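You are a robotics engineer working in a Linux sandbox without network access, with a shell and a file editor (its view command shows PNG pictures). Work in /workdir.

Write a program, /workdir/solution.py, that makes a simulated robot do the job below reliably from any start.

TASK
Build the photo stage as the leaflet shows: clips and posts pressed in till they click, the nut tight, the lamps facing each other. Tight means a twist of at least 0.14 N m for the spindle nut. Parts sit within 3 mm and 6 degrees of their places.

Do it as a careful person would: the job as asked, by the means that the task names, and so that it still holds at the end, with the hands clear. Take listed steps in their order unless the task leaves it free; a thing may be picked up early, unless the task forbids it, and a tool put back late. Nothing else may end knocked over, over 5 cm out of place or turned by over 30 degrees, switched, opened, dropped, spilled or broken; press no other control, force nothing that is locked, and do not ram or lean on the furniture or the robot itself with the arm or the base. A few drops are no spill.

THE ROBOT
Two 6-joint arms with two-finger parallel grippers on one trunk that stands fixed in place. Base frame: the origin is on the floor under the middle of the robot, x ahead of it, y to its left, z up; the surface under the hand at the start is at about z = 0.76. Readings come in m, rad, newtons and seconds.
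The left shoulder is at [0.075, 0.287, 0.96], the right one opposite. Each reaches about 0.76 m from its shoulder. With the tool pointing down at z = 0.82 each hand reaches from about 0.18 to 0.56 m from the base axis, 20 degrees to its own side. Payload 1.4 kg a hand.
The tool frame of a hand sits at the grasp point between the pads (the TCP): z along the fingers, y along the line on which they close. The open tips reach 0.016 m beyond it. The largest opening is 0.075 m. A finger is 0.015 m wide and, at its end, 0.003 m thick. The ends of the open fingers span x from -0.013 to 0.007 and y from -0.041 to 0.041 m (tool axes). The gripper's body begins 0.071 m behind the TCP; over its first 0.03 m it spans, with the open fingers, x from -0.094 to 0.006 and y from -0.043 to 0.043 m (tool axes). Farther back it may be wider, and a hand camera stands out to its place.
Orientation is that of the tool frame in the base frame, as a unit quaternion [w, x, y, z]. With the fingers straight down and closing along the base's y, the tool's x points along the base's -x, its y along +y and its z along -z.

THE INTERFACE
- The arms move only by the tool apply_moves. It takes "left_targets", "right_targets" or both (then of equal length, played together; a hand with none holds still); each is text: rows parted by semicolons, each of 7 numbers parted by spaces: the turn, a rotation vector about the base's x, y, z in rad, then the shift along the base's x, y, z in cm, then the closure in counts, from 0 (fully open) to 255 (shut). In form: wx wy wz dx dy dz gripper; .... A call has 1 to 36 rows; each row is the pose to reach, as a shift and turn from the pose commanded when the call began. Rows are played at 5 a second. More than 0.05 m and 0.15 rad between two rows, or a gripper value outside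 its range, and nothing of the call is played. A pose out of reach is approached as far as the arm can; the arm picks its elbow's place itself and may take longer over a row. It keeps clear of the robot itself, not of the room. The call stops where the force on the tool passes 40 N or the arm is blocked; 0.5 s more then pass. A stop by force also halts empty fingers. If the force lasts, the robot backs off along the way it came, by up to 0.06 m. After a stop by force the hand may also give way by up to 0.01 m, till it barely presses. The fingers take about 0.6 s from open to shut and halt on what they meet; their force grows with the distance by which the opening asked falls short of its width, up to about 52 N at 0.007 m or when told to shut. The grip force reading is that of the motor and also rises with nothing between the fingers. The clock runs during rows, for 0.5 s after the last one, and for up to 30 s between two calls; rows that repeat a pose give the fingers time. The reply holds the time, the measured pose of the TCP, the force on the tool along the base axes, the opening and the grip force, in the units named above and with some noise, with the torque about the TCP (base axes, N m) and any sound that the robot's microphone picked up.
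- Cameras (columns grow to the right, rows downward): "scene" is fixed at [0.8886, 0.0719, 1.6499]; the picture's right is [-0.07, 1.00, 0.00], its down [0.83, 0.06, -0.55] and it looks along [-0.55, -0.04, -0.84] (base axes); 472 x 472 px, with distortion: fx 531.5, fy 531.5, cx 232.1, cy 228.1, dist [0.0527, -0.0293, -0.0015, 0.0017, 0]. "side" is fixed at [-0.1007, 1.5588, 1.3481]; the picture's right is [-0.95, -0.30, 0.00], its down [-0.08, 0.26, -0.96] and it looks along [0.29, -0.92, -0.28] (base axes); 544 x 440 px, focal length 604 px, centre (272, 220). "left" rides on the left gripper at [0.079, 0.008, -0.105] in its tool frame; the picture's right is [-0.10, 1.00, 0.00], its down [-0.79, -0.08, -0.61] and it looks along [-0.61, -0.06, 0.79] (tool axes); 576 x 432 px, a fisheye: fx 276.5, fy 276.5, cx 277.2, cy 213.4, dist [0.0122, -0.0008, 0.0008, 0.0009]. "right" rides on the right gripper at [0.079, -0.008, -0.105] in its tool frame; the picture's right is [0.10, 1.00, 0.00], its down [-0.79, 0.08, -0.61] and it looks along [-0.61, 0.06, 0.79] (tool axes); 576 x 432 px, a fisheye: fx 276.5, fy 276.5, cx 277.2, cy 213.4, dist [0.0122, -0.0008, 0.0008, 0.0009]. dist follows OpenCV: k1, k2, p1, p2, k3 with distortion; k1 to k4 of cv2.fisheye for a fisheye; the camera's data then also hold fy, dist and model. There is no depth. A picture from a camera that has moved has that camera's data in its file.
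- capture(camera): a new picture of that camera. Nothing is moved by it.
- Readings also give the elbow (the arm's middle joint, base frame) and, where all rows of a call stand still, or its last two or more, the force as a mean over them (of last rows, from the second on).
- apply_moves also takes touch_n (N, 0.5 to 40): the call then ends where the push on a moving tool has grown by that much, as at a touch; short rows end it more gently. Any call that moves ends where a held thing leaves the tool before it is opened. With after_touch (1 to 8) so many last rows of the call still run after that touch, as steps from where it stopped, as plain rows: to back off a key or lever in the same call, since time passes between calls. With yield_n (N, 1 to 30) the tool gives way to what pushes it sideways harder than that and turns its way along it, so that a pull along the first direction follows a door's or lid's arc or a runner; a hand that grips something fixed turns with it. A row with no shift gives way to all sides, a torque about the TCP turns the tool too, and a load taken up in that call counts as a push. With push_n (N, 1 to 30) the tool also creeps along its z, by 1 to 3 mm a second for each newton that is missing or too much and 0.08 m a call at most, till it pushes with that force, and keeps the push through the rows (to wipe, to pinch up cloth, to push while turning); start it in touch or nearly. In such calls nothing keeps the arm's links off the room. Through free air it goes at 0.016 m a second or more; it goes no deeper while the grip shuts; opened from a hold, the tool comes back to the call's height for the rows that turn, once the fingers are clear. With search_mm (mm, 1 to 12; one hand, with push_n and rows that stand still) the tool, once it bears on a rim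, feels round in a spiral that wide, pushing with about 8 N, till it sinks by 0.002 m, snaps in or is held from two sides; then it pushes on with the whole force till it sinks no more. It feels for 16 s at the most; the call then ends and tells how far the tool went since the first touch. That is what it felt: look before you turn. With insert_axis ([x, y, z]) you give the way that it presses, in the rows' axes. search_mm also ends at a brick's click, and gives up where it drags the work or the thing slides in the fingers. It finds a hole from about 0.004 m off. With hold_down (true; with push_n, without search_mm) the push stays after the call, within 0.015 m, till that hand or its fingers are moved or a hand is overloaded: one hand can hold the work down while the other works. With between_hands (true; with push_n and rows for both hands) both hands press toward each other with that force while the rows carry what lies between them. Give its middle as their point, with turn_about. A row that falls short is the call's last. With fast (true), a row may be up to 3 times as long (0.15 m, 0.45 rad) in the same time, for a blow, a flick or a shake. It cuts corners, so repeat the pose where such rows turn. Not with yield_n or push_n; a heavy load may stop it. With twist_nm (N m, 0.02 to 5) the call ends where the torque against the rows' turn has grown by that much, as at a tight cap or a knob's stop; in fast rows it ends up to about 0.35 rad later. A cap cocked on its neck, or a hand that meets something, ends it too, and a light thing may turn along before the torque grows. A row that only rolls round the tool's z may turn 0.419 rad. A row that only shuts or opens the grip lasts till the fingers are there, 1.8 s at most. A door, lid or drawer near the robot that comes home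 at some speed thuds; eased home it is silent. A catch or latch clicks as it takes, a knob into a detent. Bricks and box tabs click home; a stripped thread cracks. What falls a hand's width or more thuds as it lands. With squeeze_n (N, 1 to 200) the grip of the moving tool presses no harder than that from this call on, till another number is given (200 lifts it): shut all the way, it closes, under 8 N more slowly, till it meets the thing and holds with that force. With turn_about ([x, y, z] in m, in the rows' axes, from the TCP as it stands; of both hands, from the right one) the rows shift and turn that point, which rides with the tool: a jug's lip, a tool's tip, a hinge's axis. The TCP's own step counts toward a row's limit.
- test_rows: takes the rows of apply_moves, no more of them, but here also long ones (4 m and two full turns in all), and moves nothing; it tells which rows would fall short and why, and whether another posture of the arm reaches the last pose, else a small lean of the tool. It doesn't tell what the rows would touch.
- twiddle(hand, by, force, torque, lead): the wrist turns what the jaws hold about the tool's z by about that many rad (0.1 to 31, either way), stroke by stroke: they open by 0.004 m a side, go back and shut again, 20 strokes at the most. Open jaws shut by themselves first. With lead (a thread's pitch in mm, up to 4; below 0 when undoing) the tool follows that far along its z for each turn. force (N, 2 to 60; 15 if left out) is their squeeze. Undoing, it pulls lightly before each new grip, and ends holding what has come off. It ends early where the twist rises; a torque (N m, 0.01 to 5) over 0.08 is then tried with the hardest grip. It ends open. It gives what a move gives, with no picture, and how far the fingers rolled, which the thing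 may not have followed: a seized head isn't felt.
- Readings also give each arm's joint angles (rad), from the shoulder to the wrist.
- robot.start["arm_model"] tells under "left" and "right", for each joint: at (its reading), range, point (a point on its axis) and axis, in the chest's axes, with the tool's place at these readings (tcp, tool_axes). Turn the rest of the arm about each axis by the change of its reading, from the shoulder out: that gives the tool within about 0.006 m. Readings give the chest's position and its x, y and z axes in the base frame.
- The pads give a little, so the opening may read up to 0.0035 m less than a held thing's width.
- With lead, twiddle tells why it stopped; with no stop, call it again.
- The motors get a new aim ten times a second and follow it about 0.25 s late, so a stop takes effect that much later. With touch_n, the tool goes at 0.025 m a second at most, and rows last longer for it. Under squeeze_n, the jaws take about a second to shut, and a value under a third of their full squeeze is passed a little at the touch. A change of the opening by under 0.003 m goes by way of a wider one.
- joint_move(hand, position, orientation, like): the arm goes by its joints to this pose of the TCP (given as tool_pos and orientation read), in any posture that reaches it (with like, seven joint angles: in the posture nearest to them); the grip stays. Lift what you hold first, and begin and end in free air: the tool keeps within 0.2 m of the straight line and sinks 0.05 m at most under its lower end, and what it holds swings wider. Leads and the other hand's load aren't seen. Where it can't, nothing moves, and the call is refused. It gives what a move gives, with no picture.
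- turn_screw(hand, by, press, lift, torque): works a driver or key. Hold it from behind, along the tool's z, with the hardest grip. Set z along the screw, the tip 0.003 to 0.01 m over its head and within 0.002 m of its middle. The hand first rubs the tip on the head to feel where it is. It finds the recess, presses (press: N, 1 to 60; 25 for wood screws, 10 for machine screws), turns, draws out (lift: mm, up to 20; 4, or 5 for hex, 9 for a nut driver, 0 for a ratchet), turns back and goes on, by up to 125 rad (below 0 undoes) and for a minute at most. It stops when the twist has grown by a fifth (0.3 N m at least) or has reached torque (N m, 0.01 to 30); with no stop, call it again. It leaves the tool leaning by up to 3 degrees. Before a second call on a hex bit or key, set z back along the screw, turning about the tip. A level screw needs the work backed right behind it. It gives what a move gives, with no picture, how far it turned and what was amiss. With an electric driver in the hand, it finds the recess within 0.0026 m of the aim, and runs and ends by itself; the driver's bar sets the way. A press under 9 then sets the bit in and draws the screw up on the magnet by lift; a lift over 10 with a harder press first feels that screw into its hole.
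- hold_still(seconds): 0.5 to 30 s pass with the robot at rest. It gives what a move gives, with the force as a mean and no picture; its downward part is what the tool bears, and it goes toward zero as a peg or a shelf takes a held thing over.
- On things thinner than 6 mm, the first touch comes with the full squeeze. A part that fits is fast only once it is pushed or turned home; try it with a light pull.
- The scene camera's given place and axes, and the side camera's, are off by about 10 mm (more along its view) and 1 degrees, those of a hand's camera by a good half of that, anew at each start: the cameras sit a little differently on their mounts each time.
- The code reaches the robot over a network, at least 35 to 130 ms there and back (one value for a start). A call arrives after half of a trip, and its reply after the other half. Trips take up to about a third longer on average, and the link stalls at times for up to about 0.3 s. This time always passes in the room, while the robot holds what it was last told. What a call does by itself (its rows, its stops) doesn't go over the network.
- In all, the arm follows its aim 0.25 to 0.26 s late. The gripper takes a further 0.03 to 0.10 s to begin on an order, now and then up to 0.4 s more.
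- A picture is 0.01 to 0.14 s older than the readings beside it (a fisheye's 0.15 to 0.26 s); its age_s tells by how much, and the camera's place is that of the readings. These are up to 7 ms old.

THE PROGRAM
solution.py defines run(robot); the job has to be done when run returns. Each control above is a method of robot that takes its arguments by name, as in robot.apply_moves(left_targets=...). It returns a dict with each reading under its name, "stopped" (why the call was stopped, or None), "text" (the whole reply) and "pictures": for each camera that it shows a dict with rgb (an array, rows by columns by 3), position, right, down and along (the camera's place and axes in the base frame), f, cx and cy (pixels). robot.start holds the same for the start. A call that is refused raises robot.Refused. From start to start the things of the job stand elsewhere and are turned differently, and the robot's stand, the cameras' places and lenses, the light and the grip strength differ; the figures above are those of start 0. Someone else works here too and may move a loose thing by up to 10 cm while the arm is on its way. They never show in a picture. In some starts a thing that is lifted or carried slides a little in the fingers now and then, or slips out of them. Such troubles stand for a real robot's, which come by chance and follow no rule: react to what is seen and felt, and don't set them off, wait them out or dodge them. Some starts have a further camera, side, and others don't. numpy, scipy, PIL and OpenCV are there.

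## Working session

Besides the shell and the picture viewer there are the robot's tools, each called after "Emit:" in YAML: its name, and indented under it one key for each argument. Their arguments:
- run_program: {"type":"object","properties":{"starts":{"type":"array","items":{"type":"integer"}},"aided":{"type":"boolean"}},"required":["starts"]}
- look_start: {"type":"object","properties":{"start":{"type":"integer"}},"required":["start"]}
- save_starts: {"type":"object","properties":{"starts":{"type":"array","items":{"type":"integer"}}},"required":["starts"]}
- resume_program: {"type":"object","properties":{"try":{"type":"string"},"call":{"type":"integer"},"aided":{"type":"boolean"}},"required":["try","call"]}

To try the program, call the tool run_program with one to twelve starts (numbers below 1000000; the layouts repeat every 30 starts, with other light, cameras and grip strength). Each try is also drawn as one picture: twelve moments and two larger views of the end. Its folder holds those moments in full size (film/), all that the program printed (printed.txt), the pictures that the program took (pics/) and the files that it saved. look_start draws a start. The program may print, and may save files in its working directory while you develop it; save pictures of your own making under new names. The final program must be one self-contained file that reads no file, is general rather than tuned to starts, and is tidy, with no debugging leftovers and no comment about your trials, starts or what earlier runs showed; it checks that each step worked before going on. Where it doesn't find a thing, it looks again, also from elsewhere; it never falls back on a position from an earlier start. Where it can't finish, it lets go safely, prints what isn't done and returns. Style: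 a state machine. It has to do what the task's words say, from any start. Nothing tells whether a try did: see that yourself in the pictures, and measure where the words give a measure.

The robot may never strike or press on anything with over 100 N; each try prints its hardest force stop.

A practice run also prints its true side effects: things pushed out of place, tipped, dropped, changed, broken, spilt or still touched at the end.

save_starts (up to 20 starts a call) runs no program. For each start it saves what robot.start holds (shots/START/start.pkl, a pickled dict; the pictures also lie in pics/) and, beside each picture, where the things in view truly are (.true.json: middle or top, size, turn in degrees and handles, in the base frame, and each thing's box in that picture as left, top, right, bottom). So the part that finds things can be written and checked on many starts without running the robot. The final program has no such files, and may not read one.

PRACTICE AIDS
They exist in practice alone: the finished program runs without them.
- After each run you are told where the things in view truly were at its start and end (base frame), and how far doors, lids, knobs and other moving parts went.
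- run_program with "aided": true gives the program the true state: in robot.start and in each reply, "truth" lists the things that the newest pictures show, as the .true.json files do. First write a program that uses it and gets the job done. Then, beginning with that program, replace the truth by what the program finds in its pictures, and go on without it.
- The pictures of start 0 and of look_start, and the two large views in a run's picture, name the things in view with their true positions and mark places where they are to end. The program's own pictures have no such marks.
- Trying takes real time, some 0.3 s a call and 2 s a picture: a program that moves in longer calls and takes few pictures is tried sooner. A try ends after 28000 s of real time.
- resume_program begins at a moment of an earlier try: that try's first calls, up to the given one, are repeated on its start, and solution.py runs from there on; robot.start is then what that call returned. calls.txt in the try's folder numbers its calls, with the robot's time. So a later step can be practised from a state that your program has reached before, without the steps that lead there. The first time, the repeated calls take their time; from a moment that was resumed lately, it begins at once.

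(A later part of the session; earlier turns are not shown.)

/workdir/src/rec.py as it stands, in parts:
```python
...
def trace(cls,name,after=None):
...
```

```bash
cd /workdir && cat > tv.sh <<'EOF'
#!/bin/bash
# tv.sh RUN n0 n1 [pattern to drop]
awk -v a=$2 -v b=$3 '$1>=a && $1<=b' /workdir/runs/$1/trace.txt | grep -v "${4:-match\|look \|park\|== \(planning\|choosing\)\|bother\|fault\|examine}" | sed 's/(left,\[[^]]*\],/(L,/; s/(right,\[[^]]*\],/(R,/; s/,\[[-0-9. ]*\])/)/; s/ off deg//; s/  */ /g; s/strain \[0. 0. 0. 0. 0. 0.\]//; s/wall.*//' | cut -c1-${W:-170}
EOF
chmod +x tv.sh; ./tv.sh 011_start1 75 640
```

```text
75 261 [75] find_board ((view#13,view#16,view#19,view#23,view#26,view#30)) -> None 
75 261 found backdrop 1.08 [0.4893 0.4364 0.8257] z [ 0.0128 -0.0275 0.9995] x [ 0.9999 -0.0089 -0.013 ]
75 261 found post 0.58 [ 0.5422 -0.0638 0.8103] z [-0.003 -0.004 1. ] x [ 0.9999 -0.0109 0.0029]
75 261 found post 0.54 [ 0.5425 -0.0276 0.8099] z [-0.0011 -0.002 1. ] x [ 0.9999 -0.0106 0.0011]
75 261 found orange 1.10 [ 0.4643 -0.1166 0.7907] z [-0.0025 -0.013 0.9999] x [0.0181 0.9998 0.013 ]
75 261 found blue 1.26 [ 0.465 -0.052 0.7909] z [ 0.0043 -0.0565 0.9984] x [0.0059 0.9984 0.0565]
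75 261 found platter 0.74 [0.2935 0.3707 0.7741] z [ 0.0031 -0.0067 1. ] x [ 0.9989 -0.0473 -0.0035]
75 261 found plinth 1.33 [0.2645 0.0849 0.779 ] z [-0.1887 0.0037 0.982 ] x [0.9779 0.0921 0.1876]
75 261 found ring 0.67 [0.5625 0.353 0.7703] z [0. 0. 1.] x [ 0.9998 0.0184 -0. ]
75 261 found clip 1.14 [ 0.5408 -0.1419 0.7887] z [-0.0363 0.0166 0.9992] x [ 0.0098 0.9998 -0.0163]
75 261 found clip 1.06 [ 0.584 -0.1083 0.7817] z [-0.0337 -0.0026 0.9994] x [0.9899 0.1375 0.0337]
75 261 found nut 1.16 [0.2637 0.1476 0.77 ] z [-0.1006 0.0273 0.9945] x [0.9949 0.0113 0.1004]
75 261 found lamp 0.60 [ 0.2609 -0.0447 0.7803] z [-0.1729 0.0184 0.9848] x [-0.5524 0.826 -0.1124]
75 261 found lamp 0.60 [ 0.3257 -0.1518 0.7842] z [ 0. -0. 1.] x [0.0073 1. 0. ]
75 261 [55] find_all ((view#13,view#16,view#19,view#23,view#26,view#30)) -> None 
75 261 [75] plan ([0.4793 0.1445 0.788 ],bearing ring,None) -> Plan(Opt(left 0.14 w52 z[ 0.0418 0.1685 -0.9848] at [0.5624 0.353 0.7653]), seat, Opt(left 0.14 w52 z[ 0.12
75 261 == taking bearing ring 
81 310 [79] reach (left) -> 0.0002573 | [ 0.3 -0.2 -0. ] mm [ 83. 208.9 -23.8] 
82 312 [81] touch_down (left) -> None | [ 0.3 -0.2 -0. ] mm [ 83. 208.9 -23.8] strain [ 0. 0. 0.26 -0.09 0. 0. ]
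84 318 [82] close_on (ring,left,Grasp) -> True width 50.7 of 52.0
84 318 [75] grip (ring,Opt(left 0.14 w52 z[ 0.0418 0.1685 -0.9848] at [0.5624 0.353 0.7653])) -> True 
85 322 [85] plan ([0.4794 0.1442 0.7882],bearing ring,Grasp) -> Plan(Opt(left 0.00 w52 z[ 0.0272 0.1841 -0.9825] at [0.5596 0.3538 0.8046]), seat, Opt(left 0.15 w52 z[-0.
85 322 == seating bearing ring 
90 338 [88] sight (bearing ring,(left)) -> None | [ 1.6 -2. -0. ] mm [ 3.2 3.6 51.5]
92 352 [91] watch (right,bearing ring) -> True 
99 368 [92] aim_at (bearing ring,(0,0),0.001) -> 0.001307 | [-0.1 -1.7 -0. ] mm [ 3.8 0.7 48.3]
103 374 [99] sight (bearing ring,(left,right)) -> None | [-0.4 -1.8 -0. ] mm [ 3.6 1.5 49.6]
110 391 [103] aim_at (bearing ring,(0,0),0.0004) -> 0.0003301 | [-1.1 -1.2 -0. ] mm [ 4.2 -0.4 50.4]
111 396 [110] dip (left,0.01876) -> True | [-0.7 0.9 0. ] mm [-0.6 0.6 34.3] strain [0. 0.16 0. 0. 0. 0. ]
112 400 [111] push (L,2,0.003,1.5,12) -> True | [-0.7 1. 0. ] mm [ 0. 1. 23.] 
112 400 [111] enter (bearing ring) -> True | [-0.7 1. 0. ] mm [ 0. 1. 23.]
113 402 [112] push (L,2,0.012,0,6) -> True | [-0.6 0.8 0. ] mm [-0.5 0.7 3.8] strain [0. 0. 0. 0. 0.01 0. ]
114 405 [113] push (L,2,0.005785,0,6) -> True | [-0.7 0.8 0. ] mm [-0.3 1.6 -0.9] strain [0. 0.6 0.16 0. 0.02 0. ]
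115 408 [114] push (L,2,0.002,0,6) -> True | [-0.7 0.9 0. ] mm [-0.4 1.3 -0.8] strain [ 0. 0.68 0.37 -0.05 0.02 0. ]
115 408 [112] slide_home (bearing ring) -> True | [-0.7 0.9 0. ] mm [-0.4 1.3 -0.8]
115 408 [85] insert (bearing ring) -> None | [-0.7 0.9 0. ] mm [-0.4 1.3 -0.8]
118 415 == verifying bearing ring 
120 417 == finishing bearing ring 
120 417 [120] plan ([0.4793 0.1446 0.7982],platter,None) -> Plan(Opt(left 0.00 w36 z[ 0.0129 -0.0243 -0.9996] at [0.2935 0.3708 0.7656]), seat, Opt(left 0.00 w36 z[-0.000
120 417 == taking platter 
126 439 [125] reach (left) -> 0.0008214 | [-0.3 0.4 0. ] mm [-185.7 226.4 -32.4] strain [0. 0. 0. 0. 0.01 0. ]
128 444 [126] touch_down (left) -> None | [-0.3 0.4 0. ] mm [-185.7 226.4 -32.4] strain [ 0. 1.31 0.18 -0.25 0. 0. ]
130 449 [128] close_on (platter,left,Grasp) -> True width 34.4 of 36.0
130 449 [120] grip (platter,Opt(left 0.00 w36 z[ 0.0129 -0.0243 -0.9996] at [0.2935 0.3708 0.7656])) -> True 
131 452 [131] plan ([0.4793 0.1445 0.7982],platter,Grasp) -> Plan(Opt(left 0.00 w36 z[ 0.0074 -0.031 -0.9995] at [0.2916 0.3709 0.8101]), seat, Opt(left 0.00 w36 z[-0.000
131 452 == seating platter 
136 471 [134] sight (platter,(left)) -> None | [-1.3 -1.4 -0. ] mm [ 2.5 -1.1 47.9]
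139 487 [137] watch (right,platter) -> True 
140 489 [139] aim_at (platter,(0,0),0.001) -> 0.0009889 | [-0.9 -0.9 -0. ] mm [ 1.5 -1.2 35.3]
144 496 [140] sight (platter,(left,right)) -> None | [-0.8 -0.8 -0. ] mm [ 2.3 -1.1 36. ]
157 528 [144] aim_at (platter,(0,0),0.0004) -> 0.0004027 | [-1.2 -0.7 -0. ] mm [ 2.3 -1.4 35.9]
158 532 [157] dip (left,0.01431) -> True | [-0.5 0.7 0. ] mm [-0.9 0.6 24.6] strain [0. 0.19 0. 0. 0. 0. ]
159 535 [158] push (L,2,0.003,1.5,12) -> True | [-0.7 0.9 0. ] mm [-0.8 -0.6 12.5] 
159 535 [158] enter (platter) -> True | [-0.7 0.9 0. ] mm [-0.8 -0.6 12.5]
160 538 [159] push (L,2,0.012,0,6) -> True | [-0.6 1.2 0. ] mm [-1.1 -0.2 -0.1] strain [ 0. 0. 0.77 -0.06 0. 0. ]
161 541 [160] push (L,2,0.002,0,6) -> True | [-0.5 1.2 0. ] mm [-0.8 0.3 -0.4] strain [ 0. 0.58 0.43 -0.05 0. 0. ]
161 541 [159] slide_home (platter) -> True | [-0.5 1.2 0. ] mm [-0.8 0.3 -0.4]
161 541 [131] insert (platter) -> None | [-0.5 1.2 0. ] mm [-0.8 0.3 -0.4]
164 548 == verifying platter 
166 549 == finishing platter 
166 549 [166] plan ([0.4793 0.1449 0.8152],spindle nut,None) -> Plan(Opt(left 0.12 w26 z[ 0.0919 -0.0611 -0.9939] at [0.2642 0.1474 0.764 ]), seat, Opt(left 0.11 w26 z[ 0
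166 549 == taking spindle nut 
173 582 [172] reach (left) -> 0.0007352 | [-1.8 -6.5 -0. ] mm [-215.1 2.7 -51. ] 
174 584 [173] touch_down (left) -> None | [-1.8 -6.5 -0. ] mm [-215.1 2.7 -51. ] strain [ 0. 0.52 0. -0.09 0. 0. ]
176 589 [174] close_on (nut,left,Grasp) -> True width 26.7 of 26.0
176 589 [166] grip (nut,Opt(left 0.12 w26 z[ 0.0919 -0.0611 -0.9939] at [0.2642 0.1474 0.764 ])) -> True 
177 592 [177] plan ([0.4793 0.1448 0.8152],spindle nut,Grasp) -> Plan(Opt(left 0.00 w26 z[ 0.1135 -0.0719 -0.9909] at [0.2663 0.1452 0.809 ]), seat, Opt(left 0.05 w26 z[ 
177 592 == seating spindle nut 
181 603 [179] sight (spindle nut,(left)) -> None | [ 7.9 -0.4 -0. ] mm [ 5.3 -3.5 27.7]
183 617 [182] watch (right,spindle nut) -> True 
188 628 [183] aim_at (spindle nut,(0,0),0.001) -> 0.0002153 | [-0.6 -1.5 -0. ] mm [ 3.6 -1.1 22.4]
192 633 [188] sight (spindle nut,(left,right)) -> None | [ 0.3 -2.2 -0. ] mm [ 0.7 2.9 25.9]
196 644 [192] aim_at (spindle nut,(0,0),0.0004) -> 0.0004388 | [-1. -1.5 -0. ] mm [ 3.6 -0.9 22.6]
197 648 [196] dip (left,0.01797) -> True | [-0.3 0.4 0. ] mm [-0.9 0.5 7.7] strain [0. 0.08 0. 0. 0. 0. ]
198 651 [197] push (L,3,0.002,1.2,9) -> True | [-0.6 0.4 0. ] mm [-0.3 -0.2 7.5] strain [ 0. 0.91 0.68 -0.02 0. 0. ]
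203 671 [202] dip (left,-0.009) -> True | [-0.9 0.6 0. ] mm [-2.7 -0.7 9.7] strain [ 0. -0.84 0. 0. 0. 0.01]
203 671 [197] start_thread (spindle nut) -> True | [-0.9 0.6 0. ] mm [-2.7 -0.7 9.7]
203 671 [177] insert (spindle nut) -> None | [-0.9 0.6 0. ] mm [-2.7 -0.7 9.7]
206 678 == tightening spindle nut 
206 678 [206] best_stroke (spindle nut) -> (L) 
212 701 [210] reach (left) -> 0.001281 | [0. 0. 0.] mm [0. 0. 0.] 
223 731 [210] stroke (L,[-0.0004 0. 0.0195]) -> (3.95,0.009099) 
226 745 [225] reach (left) -> 0.0008811 | [0. 0. 0.] mm [0. 0. 0.] 
237 774 [225] stroke (L,[-0.0004 0. 0.0195]) -> (3.95,0.01138) 
242 792 [239] reach (left) -> 0.001248 | [0. 0. 0.] mm [0. 0. 0.] 
253 821 [239] stroke (L,[-0.0004 0. 0.0195]) -> (3.95,0.003907) 
256 835 [255] reach (left) -> 0.0006182 | [0. 0. 0.] mm [0. 0. 0.] 
267 864 [255] stroke (L,[-0.0004 0. 0.0195]) -> (3.95,0.01819) 
273 884 [272] reach (left) -> 0.0006978 | [0. 0. 0.] mm [0. 0. 0.] 
284 913 [272] stroke (L,[-0.0004 0. 0.0195]) -> (3.95,0.01248) 
287 927 [286] reach (left) -> 0.001308 | [0. 0. 0.] mm [0. 0. 0.] strain [-0.01 0. 0. 0. 0. 0. ]
298 957 [286] stroke (L,[-0.0004 0. 0.0195]) -> (3.95,0.00537) 
301 970 [300] reach (left) -> 0.000367 | [0. 0. 0.] mm [0. 0. 0.] 
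317 1009 [300] stroke (L,[-0.0004 0. 0.0195]) -> (3.95,0.01222) 
320 1022 [319] reach (left) -> 0.000681 | [0. 0. 0.] mm [0. 0. 0.] 
351 1089 [319] stroke (L,[-0.0004 0. 0.0195]) -> (3.95,0.01431) 
357 1108 [356] reach (left) -> 0.00131 | [0. 0. 0.] mm [0. 0. 0.] strain [0. 0. 0.15 0. 0. 0. ]
388 1172 [356] stroke (L,[-0.0004 0. 0.0195]) -> (3.95,0.0134) 
393 1189 [390] reach (left) -> 0.0009995 | [0. 0. 0.] mm [0. 0. 0.] 
408 1220 [390] stroke (L,[-0.0004 0. 0.0195]) -> (0.6,0.0315) 
413 1231 [412] reach (left) -> 0.001414 | [0. 0. 0.] mm [0. 0. 0.] strain [0. 0. 0.04 0. 0. 0. ]
418 1242 [412] stroke (L,[-0.0004 0. 0.0195]) -> (0.15,0.03241) 
419 1245 [206] tighten (spindle nut) -> left 
421 1246 == finishing spindle nut 
421 1246 [421] plan ([0.4804 0.1446 0.8032],plinth,None) -> Plan(Opt(left 0.01 w54 z[ 0.1201 -0.0101 -0.9927] at [0.2676 0.0848 0.7628]), seat, Opt(left 0.00 w54 z[-0.018
421 1246 == taking plinth 
427 1266 [426] reach (left) -> 0.0002675 | [ -0.9 -11.3 -0. ] mm [-211.6 -60. -40.5] 
429 1271 [427] close_on (plinth,left,Grasp) -> True width 52.2 of 54.0
429 1271 [421] grip (plinth,Opt(left 0.01 w54 z[ 0.1201 -0.0101 -0.9927] at [0.2676 0.0848 0.7628])) -> True 
430 1274 [430] plan ([0.4801 0.1446 0.8032],plinth,Grasp) -> Plan(Opt(left 0.00 w54 z[ 0.1269 -0.0206 -0.9917] at [0.2675 0.0844 0.8079]), seat, Opt(left 0.00 w54 z[-0.01
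430 1274 == seating plinth 
434 1282 [432] sight (plinth,(left)) -> None | [ 0.4 -2.8 -0. ] mm [ 6.7 -0.5 44.3]
436 1296 [435] watch (right,plinth) -> True 
439 1303 [436] aim_at (plinth,(0,0),0.001) -> 0.0004457 | [-0.4 -2.7 -0. ] mm [ 6.5 -1. 32.4]
443 1309 [439] sight (plinth,(left,right)) -> None | [-0.3 -2.6 -0. ] mm [ 6.2 -1.2 35.5]
450 1326 [443] aim_at (plinth,(0,0),0.0004) -> 0.0004349 | [-0.6 -2.9 -0. ] mm [ 7.1 -1.5 36.2]
451 1330 [450] dip (left,0.02921) -> True | [0.2 0.4 0. ] mm [-0.7 1.1 10.4] strain [0. 0.23 0. 0. 0. 0. ]
452 1334 [451] push (L,2,0.003,1.5,12) -> True | [0.4 0.4 0. ] mm [-1. 1.3 0.1] 
452 1334 [451] enter (plinth) -> True | [0.4 0.4 0. ] mm [-1. 1.3 0.1]
453 1337 [452] push (L,2,0.002088,0,6) -> True | [0.4 0.5 0. ] mm [-1.2 1.6 -0.6] strain [ 0. 0.56 0.37 -0. 0. 0. ]
453 1337 [452] slide_home (plinth) -> True | [0.4 0.5 0. ] mm [-1.2 1.6 -0.6]
453 1337 [430] insert (plinth) -> None | [0.4 0.5 0. ] mm [-1.2 1.6 -0.6]
456 1344 == verifying plinth 
458 1346 == finishing plinth 
458 1346 [458] plan ([0.5581 0.1991 0.7772],left clip,None) -> Plan(Opt(right 0.70 w20 z[ 0.4642 0.0626 -0.8835] at [ 0.5845 -0.1082 0.7647]), board, Opt(right 0.16 w20 z
458 1346 == taking left clip 
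463 1372 [462] reach (right) -> 0.001073 | [ 0.8 -1. -81.7] mm [ 25.2 -309.1 -12.9] 
465 1377 [463] close_on (clip,right,Grasp) -> True width 19.2 of 20.0
465 1377 [458] grip (clip,Opt(right 0.70 w20 z[ 0.4642 0.0626 -0.8835] at [ 0.5845 -0.1082 0.7647])) -> True 
466 1380 [466] plan ([0.5583 0.1999 0.7772],left clip,Grasp) -> Plan(Opt(right 0.00 w20 z[ 0.4512 0.0562 -0.8906] at [ 0.5827 -0.1091 0.8039]), board, Opt(right 0.16 w20 
466 1380 == setting_down left clip 
470 1402 [469] reach (R,0.003) -> 0.002033 | [ 0.2 -0.4 -89.7] mm [-216.4 -194.1 -3.1] 
472 1408 [470] touch_down (right) -> None | [ 0.1 -0.5 -89.2] mm [-217.2 -194. -10.3] strain [ 0. 0.59 0.16 -0.11 0.04 0. ]
475 1414 [466] put_down (clip) -> None 
475 1414 [475] plan ([0.5583 0.2 0.7772],left clip,None) -> Plan(Opt(left 0.03 w24 z[-0. -0.2419 -0.9703] at [0.3411 0.006 0.766 ]), seat, Opt(left 0.03 w24 z[ 0.2419 -0.
475 1414 == taking left clip 
482 1444 [481] reach (left) -> 0.0009055 | [ -0.5 -0.5 -88.6] mm [-219.2 -194.3 -11.1] 
484 1449 [482] close_on (clip,left,Grasp) -> True width 23.4 of 24.0
484 1449 [475] grip (clip,Opt(left 0.03 w24 z[-0. -0.2419 -0.9703] at [0.3411 0.006 0.766 ])) -> True 
485 1452 [485] plan ([0.5586 0.2001 0.7772],left clip,Grasp) -> Plan(Opt(left 0.00 w24 z[ 0.0042 -0.2541 -0.9672] at [0.34 0.0047 0.8108]), seat, Opt(left 0.03 w24 z[ 0.2
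485 1452 == seating left clip 
489 1463 [487] sight (left clip,(left)) -> None | [-0.2 -4. -0.4] mm [ 6.2 -2.5 36.9]
491 1478 [490] watch (right,left clip) -> True 
492 1479 [491] aim_at (left clip,(0,0),0.001) -> 0.0009459 | [-0.3 -1.4 0.2] mm [ 5.2 -0.6 23.9]
496 1485 [492] sight (left clip,(left,right)) -> None | [-0.2 -1. 0.2] mm [ 5.4 -0.5 24.1]
503 1503 [496] aim_at (left clip,(0,0),0.0004) -> 0.0003597 | [-0.7 -0.8 0.2] mm [ 4.6 -1.2 24.6]
504 1507 [503] dip (left,0.01863) -> True | [-0.3 1. 0.3] mm [-0.6 -0.1 8.6] 
505 1510 [504] push (L,2,0.003,1.5,12) -> True | [-0.3 1. 0.3] mm [-0.7 1. 1.2] 
505 1510 [504] enter (left clip) -> True | [-0.3 1. 0.3] mm [-0.7 1. 1.2]
506 1513 HEARD snap
506 1513 [505] push (L,2,0.003245,0,6) -> True | [-0.2 1.1 0.3] mm [-1.5 0.6 -1. ] strain [0. 0.43 0. 0. 0. 0. ]
506 1513 [505] slide_home (left clip) -> True | [-0.2 1.1 0.3] mm [-1.5 0.6 -1. ]
506 1513 [485] insert (left clip) -> None | [-0.2 1.1 0.3] mm [-1.5 0.6 -1. ]
509 1520 == finishing left clip 
509 1520 [509] plan ([0.5576 0.0879 0.7771],right clip,None) -> Plan(Opt(right 0.39 w24 z[ 0.7888 -0.0177 -0.6143] at [ 0.5414 -0.1422 0.7717]), seat, Opt(right 0.44 w24 
509 1520 == taking right clip 
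515 1539 [513] reach (right) -> 0.000335 | [-0.5 -0.9 0.1] mm [ -15.6 -231.4 -6.6] 
517 1544 [515] close_on (clip,right,Grasp) -> True width 23.5 of 24.0
517 1544 [509] grip (clip,Opt(right 0.39 w24 z[ 0.7888 -0.0177 -0.6143] at [ 0.5414 -0.1422 0.7717])) -> True 
518 1547 [518] plan ([0.5575 0.0881 0.7772],right clip,Grasp) -> Plan(Opt(right 0.00 w24 z[ 0.7682 -0.0128 -0.6401] at [ 0.541 -0.1431 0.8099]), seat, Opt(right 0.44 w24 
518 1547 == seating right clip 
523 1565 [521] sight (right clip,(right)) -> None | [ 1.1 -2.8 -0.1] mm [ 2. 2.8 32.3]
525 1579 [524] watch (left,right clip) -> True 
532 1594 [525] aim_at (right clip,(0,0),0.001) -> 0.0009094 | [ 1.5 -0.7 0.3] mm [ 3.2 3.7 26.2]
536 1600 [532] sight (right clip,(right,left)) -> None | [1.6 2.8 0.5] mm [ 2.6 4.8 26.6]
556 1646 [536] aim_at (right clip,(0,0),0.0004) -> 0.0003116 | [ 0.3 -1.7 0.1] mm [ 2.5 3. 25.7]
557 1650 [556] dip (right,0.01969) -> True | [-0.7 -0.8 0.1] mm [-0.3 0.5 10.7] 
558 1654 [557] push (R,2,0.003,1.5,12) -> True | [-0.6 -0.7 -0.2] mm [-0.4 -0.3 0.7] 
558 1654 [557] enter (right clip) -> True | [-0.6 -0.7 -0.2] mm [-0.4 -0.3 0.7]
559 1656 HEARD snap
559 1656 [558] push (R,2,0.002683,0,6) -> True | [-0.5 -0.7 -0.3] mm [ 0.4 -0.7 -0.4] strain [0. 0.78 0.47 0. 0. 0. ]
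559 1656 [558] slide_home (right clip) -> True | [-0.5 -0.7 -0.3] mm [ 0.4 -0.7 -0.4]
559 1656 [518] insert (right clip) -> None | [-0.5 -0.7 -0.3] mm [ 0.4 -0.7 -0.4]
562 1663 == finishing right clip 
562 1663 [562] plan ([0.4484 0.2448 0.7752],left post,None) -> Plan(Opt(left 0.22 w14 z[ 0.154 -0.5948 -0.789 ] at [ 0.5426 -0.0275 0.7674]), seat, Opt(left 0.21 w14 z[-0
562 1663 == taking left post 
568 1711 [567] reach (left) -> 0.001522 | [-0. 0.4 0. ] mm [ 92.9 -274.2 -8.3] 
570 1716 [568] close_on (post,left,Grasp) -> True width 12.8 of 14.0
570 1716 [562] grip (post,Opt(left 0.22 w14 z[ 0.154 -0.5948 -0.789 ] at [ 0.5426 -0.0275 0.7674])) -> True 
571 1719 [571] plan ([0.4485 0.2451 0.7752],left post,Grasp) -> Plan(Opt(left 0.00 w14 z[ 0.1509 -0.5933 -0.7907] at [ 0.5426 -0.0299 0.8127]), seat, Opt(left 0.21 w14 z[
571 1719 == seating left post 
575 1729 [573] sight (left post,(left)) -> None | [ 0.5 -1.9 -0. ] mm [ 2.6 -2.4 36.4]
578 1744 [576] watch (right,left post) -> True 
581 1751 [578] aim_at (left post,(0,0),0.001) -> 0.0009969 | [ 0.2 -2. -0. ] mm [ 4.9 1.2 25. ]
585 1756 [581] sight (left post,(left,right)) -> None | [ 0.3 -2. -0. ] mm [ 5.1 3.2 26.8]
604 1800 [585] aim_at (left post,(0,0),0.0004) -> 0.00089 | [-0.6 -2.8 -0. ] mm [ 6.9 1.3 29.1]
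605 1804 [604] dip (left,0.02113) -> True | [-0.7 -0.2 -0. ] mm [-0.6 1.3 13. ] strain [0. 0.68 0. 0. 0. 0. ]
606 1808 [605] push (L,2,0.003,1.5,12) -> True | [-0.8 -0.2 -0. ] mm [-0.3 0.4 12.8] strain [ 0. 0.72 0.44 -0.03 0. 0. ]
607 1812 [606] push (L,4,0.003,3,12) -> True | [-0.7 -0.4 -0. ] mm [-0.7 0.7 1.1] strain [0. 0. 0. 0. 0.05 0. ]
607 1812 [605] enter (left post) -> True | [-0.7 -0.4 -0. ] mm [-0.7 0.7 1.1]
608 1814 HEARD snap
608 1814 [607] push (L,2,0.00313,0,6) -> True | [-0.7 -0.5 -0. ] mm [-0.1 -1.9 0. ] strain [0. 0.7 0.31 0. 0. 0. ]
608 1814 [607] slide_home (left post) -> True | [-0.7 -0.5 -0. ] mm [-0.1 -1.9 0. ]
608 1814 [571] insert (left post) -> None | [-0.7 -0.5 -0. ] mm [-0.1 -1.9 0. ]
611 1821 == finishing left post 
611 1821 [611] plan ([0.4471 0.045 0.7752],right post,None) -> Plan(Opt(right 0.06 w14 z[ 0.3008 0.1715 -0.9381] at [ 0.5423 -0.0637 0.7678]), seat, Opt(right 0.06 w14 z[
611 1821 == taking right post 
616 1844 [615] reach (right) -> 0.001635 | [ 0.3 -0.4 -0. ] mm [ 96.9 -108.2 -7.8] 
618 1849 [616] close_on (post,right,Grasp) -> True width 12.8 of 14.0
618 1849 [611] grip (post,Opt(right 0.06 w14 z[ 0.3008 0.1715 -0.9381] at [ 0.5423 -0.0637 0.7678])) -> True 
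619 1852 [619] plan ([0.4469 0.045 0.7752],right post,Grasp) -> Plan(Opt(right 0.00 w14 z[ 0.3124 0.1754 -0.9336] at [ 0.5461 -0.0635 0.8096]), seat, Opt(right 0.06 w14 z
619 1852 == seating right post 
623 1859 [621] sight (right post,(right)) -> None | [ 0.8 -0.9 -0. ] mm [ 5.1 2.7 30.4]
625 1868 [624] watch (left,right post) -> True 
626 1869 [625] aim_at (right post,(0,0),0.001) -> 0.0005395 | [ 1. -0.9 0. ] mm [ 2.3 2.8 23.1]
630 1874 [626] sight (right post,(right,left)) -> None | [ 0.8 -0.1 0. ] mm [-0.2 3.2 24.6]
633 1883 [630] aim_at (right post,(0,0),0.0004) -> 0.0003918 | [ 1. -0.9 0. ] mm [ 2.9 3.1 24.9]
634 1886 [633] dip (right,0.01689) -> True | [-0.1 0.3 0. ] mm [-0.6 -0.1 10.4] 
635 1890 [634] push (R,2,0.003,1.5,12) -> True | [-0.2 0.1 -0. ] mm [-0.4 0.4 0.8] 
635 1890 [634] enter (right post) -> True | [-0.2 0.1 -0. ] mm [-0.4 0.4 0.8]
636 1893 HEARD snap
636 1893 [635] push (R,2,0.002806,0,6) -> True | [-0.1 0.1 0. ] mm [ 0.9 -0.2 -2.3] strain [0. 0.06 0.44 0. 0. 0. ]
636 1893 [635] slide_home (right post) -> True | [-0.1 0.1 0. ] mm [ 0.9 -0.2 -2.3]
636 1893 [619] insert (right post) -> None | [-0.1 0.1 0. ] mm [ 0.9 -0.2 -2.3]
639 1900 == finishing right post 
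639 1900 [639] plan ([0.4469 0.2449 0.8485],left lamp,None) -> Plan(Opt(left 0.01 w46 z[ 0.1339 0.0393 -0.9902] at [ 0.264 -0.045 0.7625]), seat, Opt(left 0.00 w46 z[-0.0
639 1900 == taking left lamp 
```

```bash
cd /workdir; ls; wc -l src/*.py; cat build.sh; ls runs; free -m; nproc
```

```text
build.sh
crop.py
dev.py
fake.py
g1.pkl
g1.py
g10.py
g11.py
g2.py
g3.py
g4.py
g5.py
g6.pkl
g6.py
g7.py
g8.pkl
g8.py
g9.py
h1.py
h2.py
h3.py
k1.py
lg.py
log.pkl
lq.py
m2.py
mkres.py
mont.py
n1.py
ov.py
p1.py
p2.py
pd.py
pics
plot.py
q1.py
q2.py
runs
sh.py
shots
sl.py
solution.py
src
src_bak1
src_old
start0
sub.py
t1.py
t2.py
t3.py
tm.py
tt.py
tv.sh
v
   166 src/arm.py
   202 src/body.py
    69 src/cam.py
    47 src/e1.py
    49 src/e2.py
   103 src/e3.py
    31 src/e4.py
    81 src/e5.py
    71 src/e6.py
    59 src/find.py
   316 src/fit.py
   317 src/fitter.py
   157 src/ground.py
   210 src/job.py
   198 src/kin.py
   127 src/parts.py
   286 src/plan.py
   135 src/rec.py
   118 src/room.py
   161 src/search.py
    33 src/seats.py
   126 src/skills.py
    10 src/state.py
   106 src/survey.py
   170 src/world.py
  3348 total
#!/bin/bash
cd /workdir/src; cat kin.py cam.py fit.py parts.py arm.py world.py find.py ground.py room.py plan.py seats.py body.py survey.py search.py skills.py fitter.py job.py $(for f in "$@"; do echo $f.py; done) > ../solution.py; cd ..; python -c "import solution"
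002_start1
004_start0
005_start0
006_start2
006_start3
006_start7
006_start9
007_start2
007_start28
007_start7
007_start9
008_start2
008_start7
009_start14
009_start19
009_start2
009_start21
009_start28
009_start7
010_start7
011_start1
011_start13
011_start17
011_start18
011_start22
011_start24
011_start25
011_start26
011_start4
011_start5
011_start8
011_start9
               total        used        free      shared  buff/cache   available
Mem:            3987         421        3488          13         337        3565
Swap:              0           0           0
2
```

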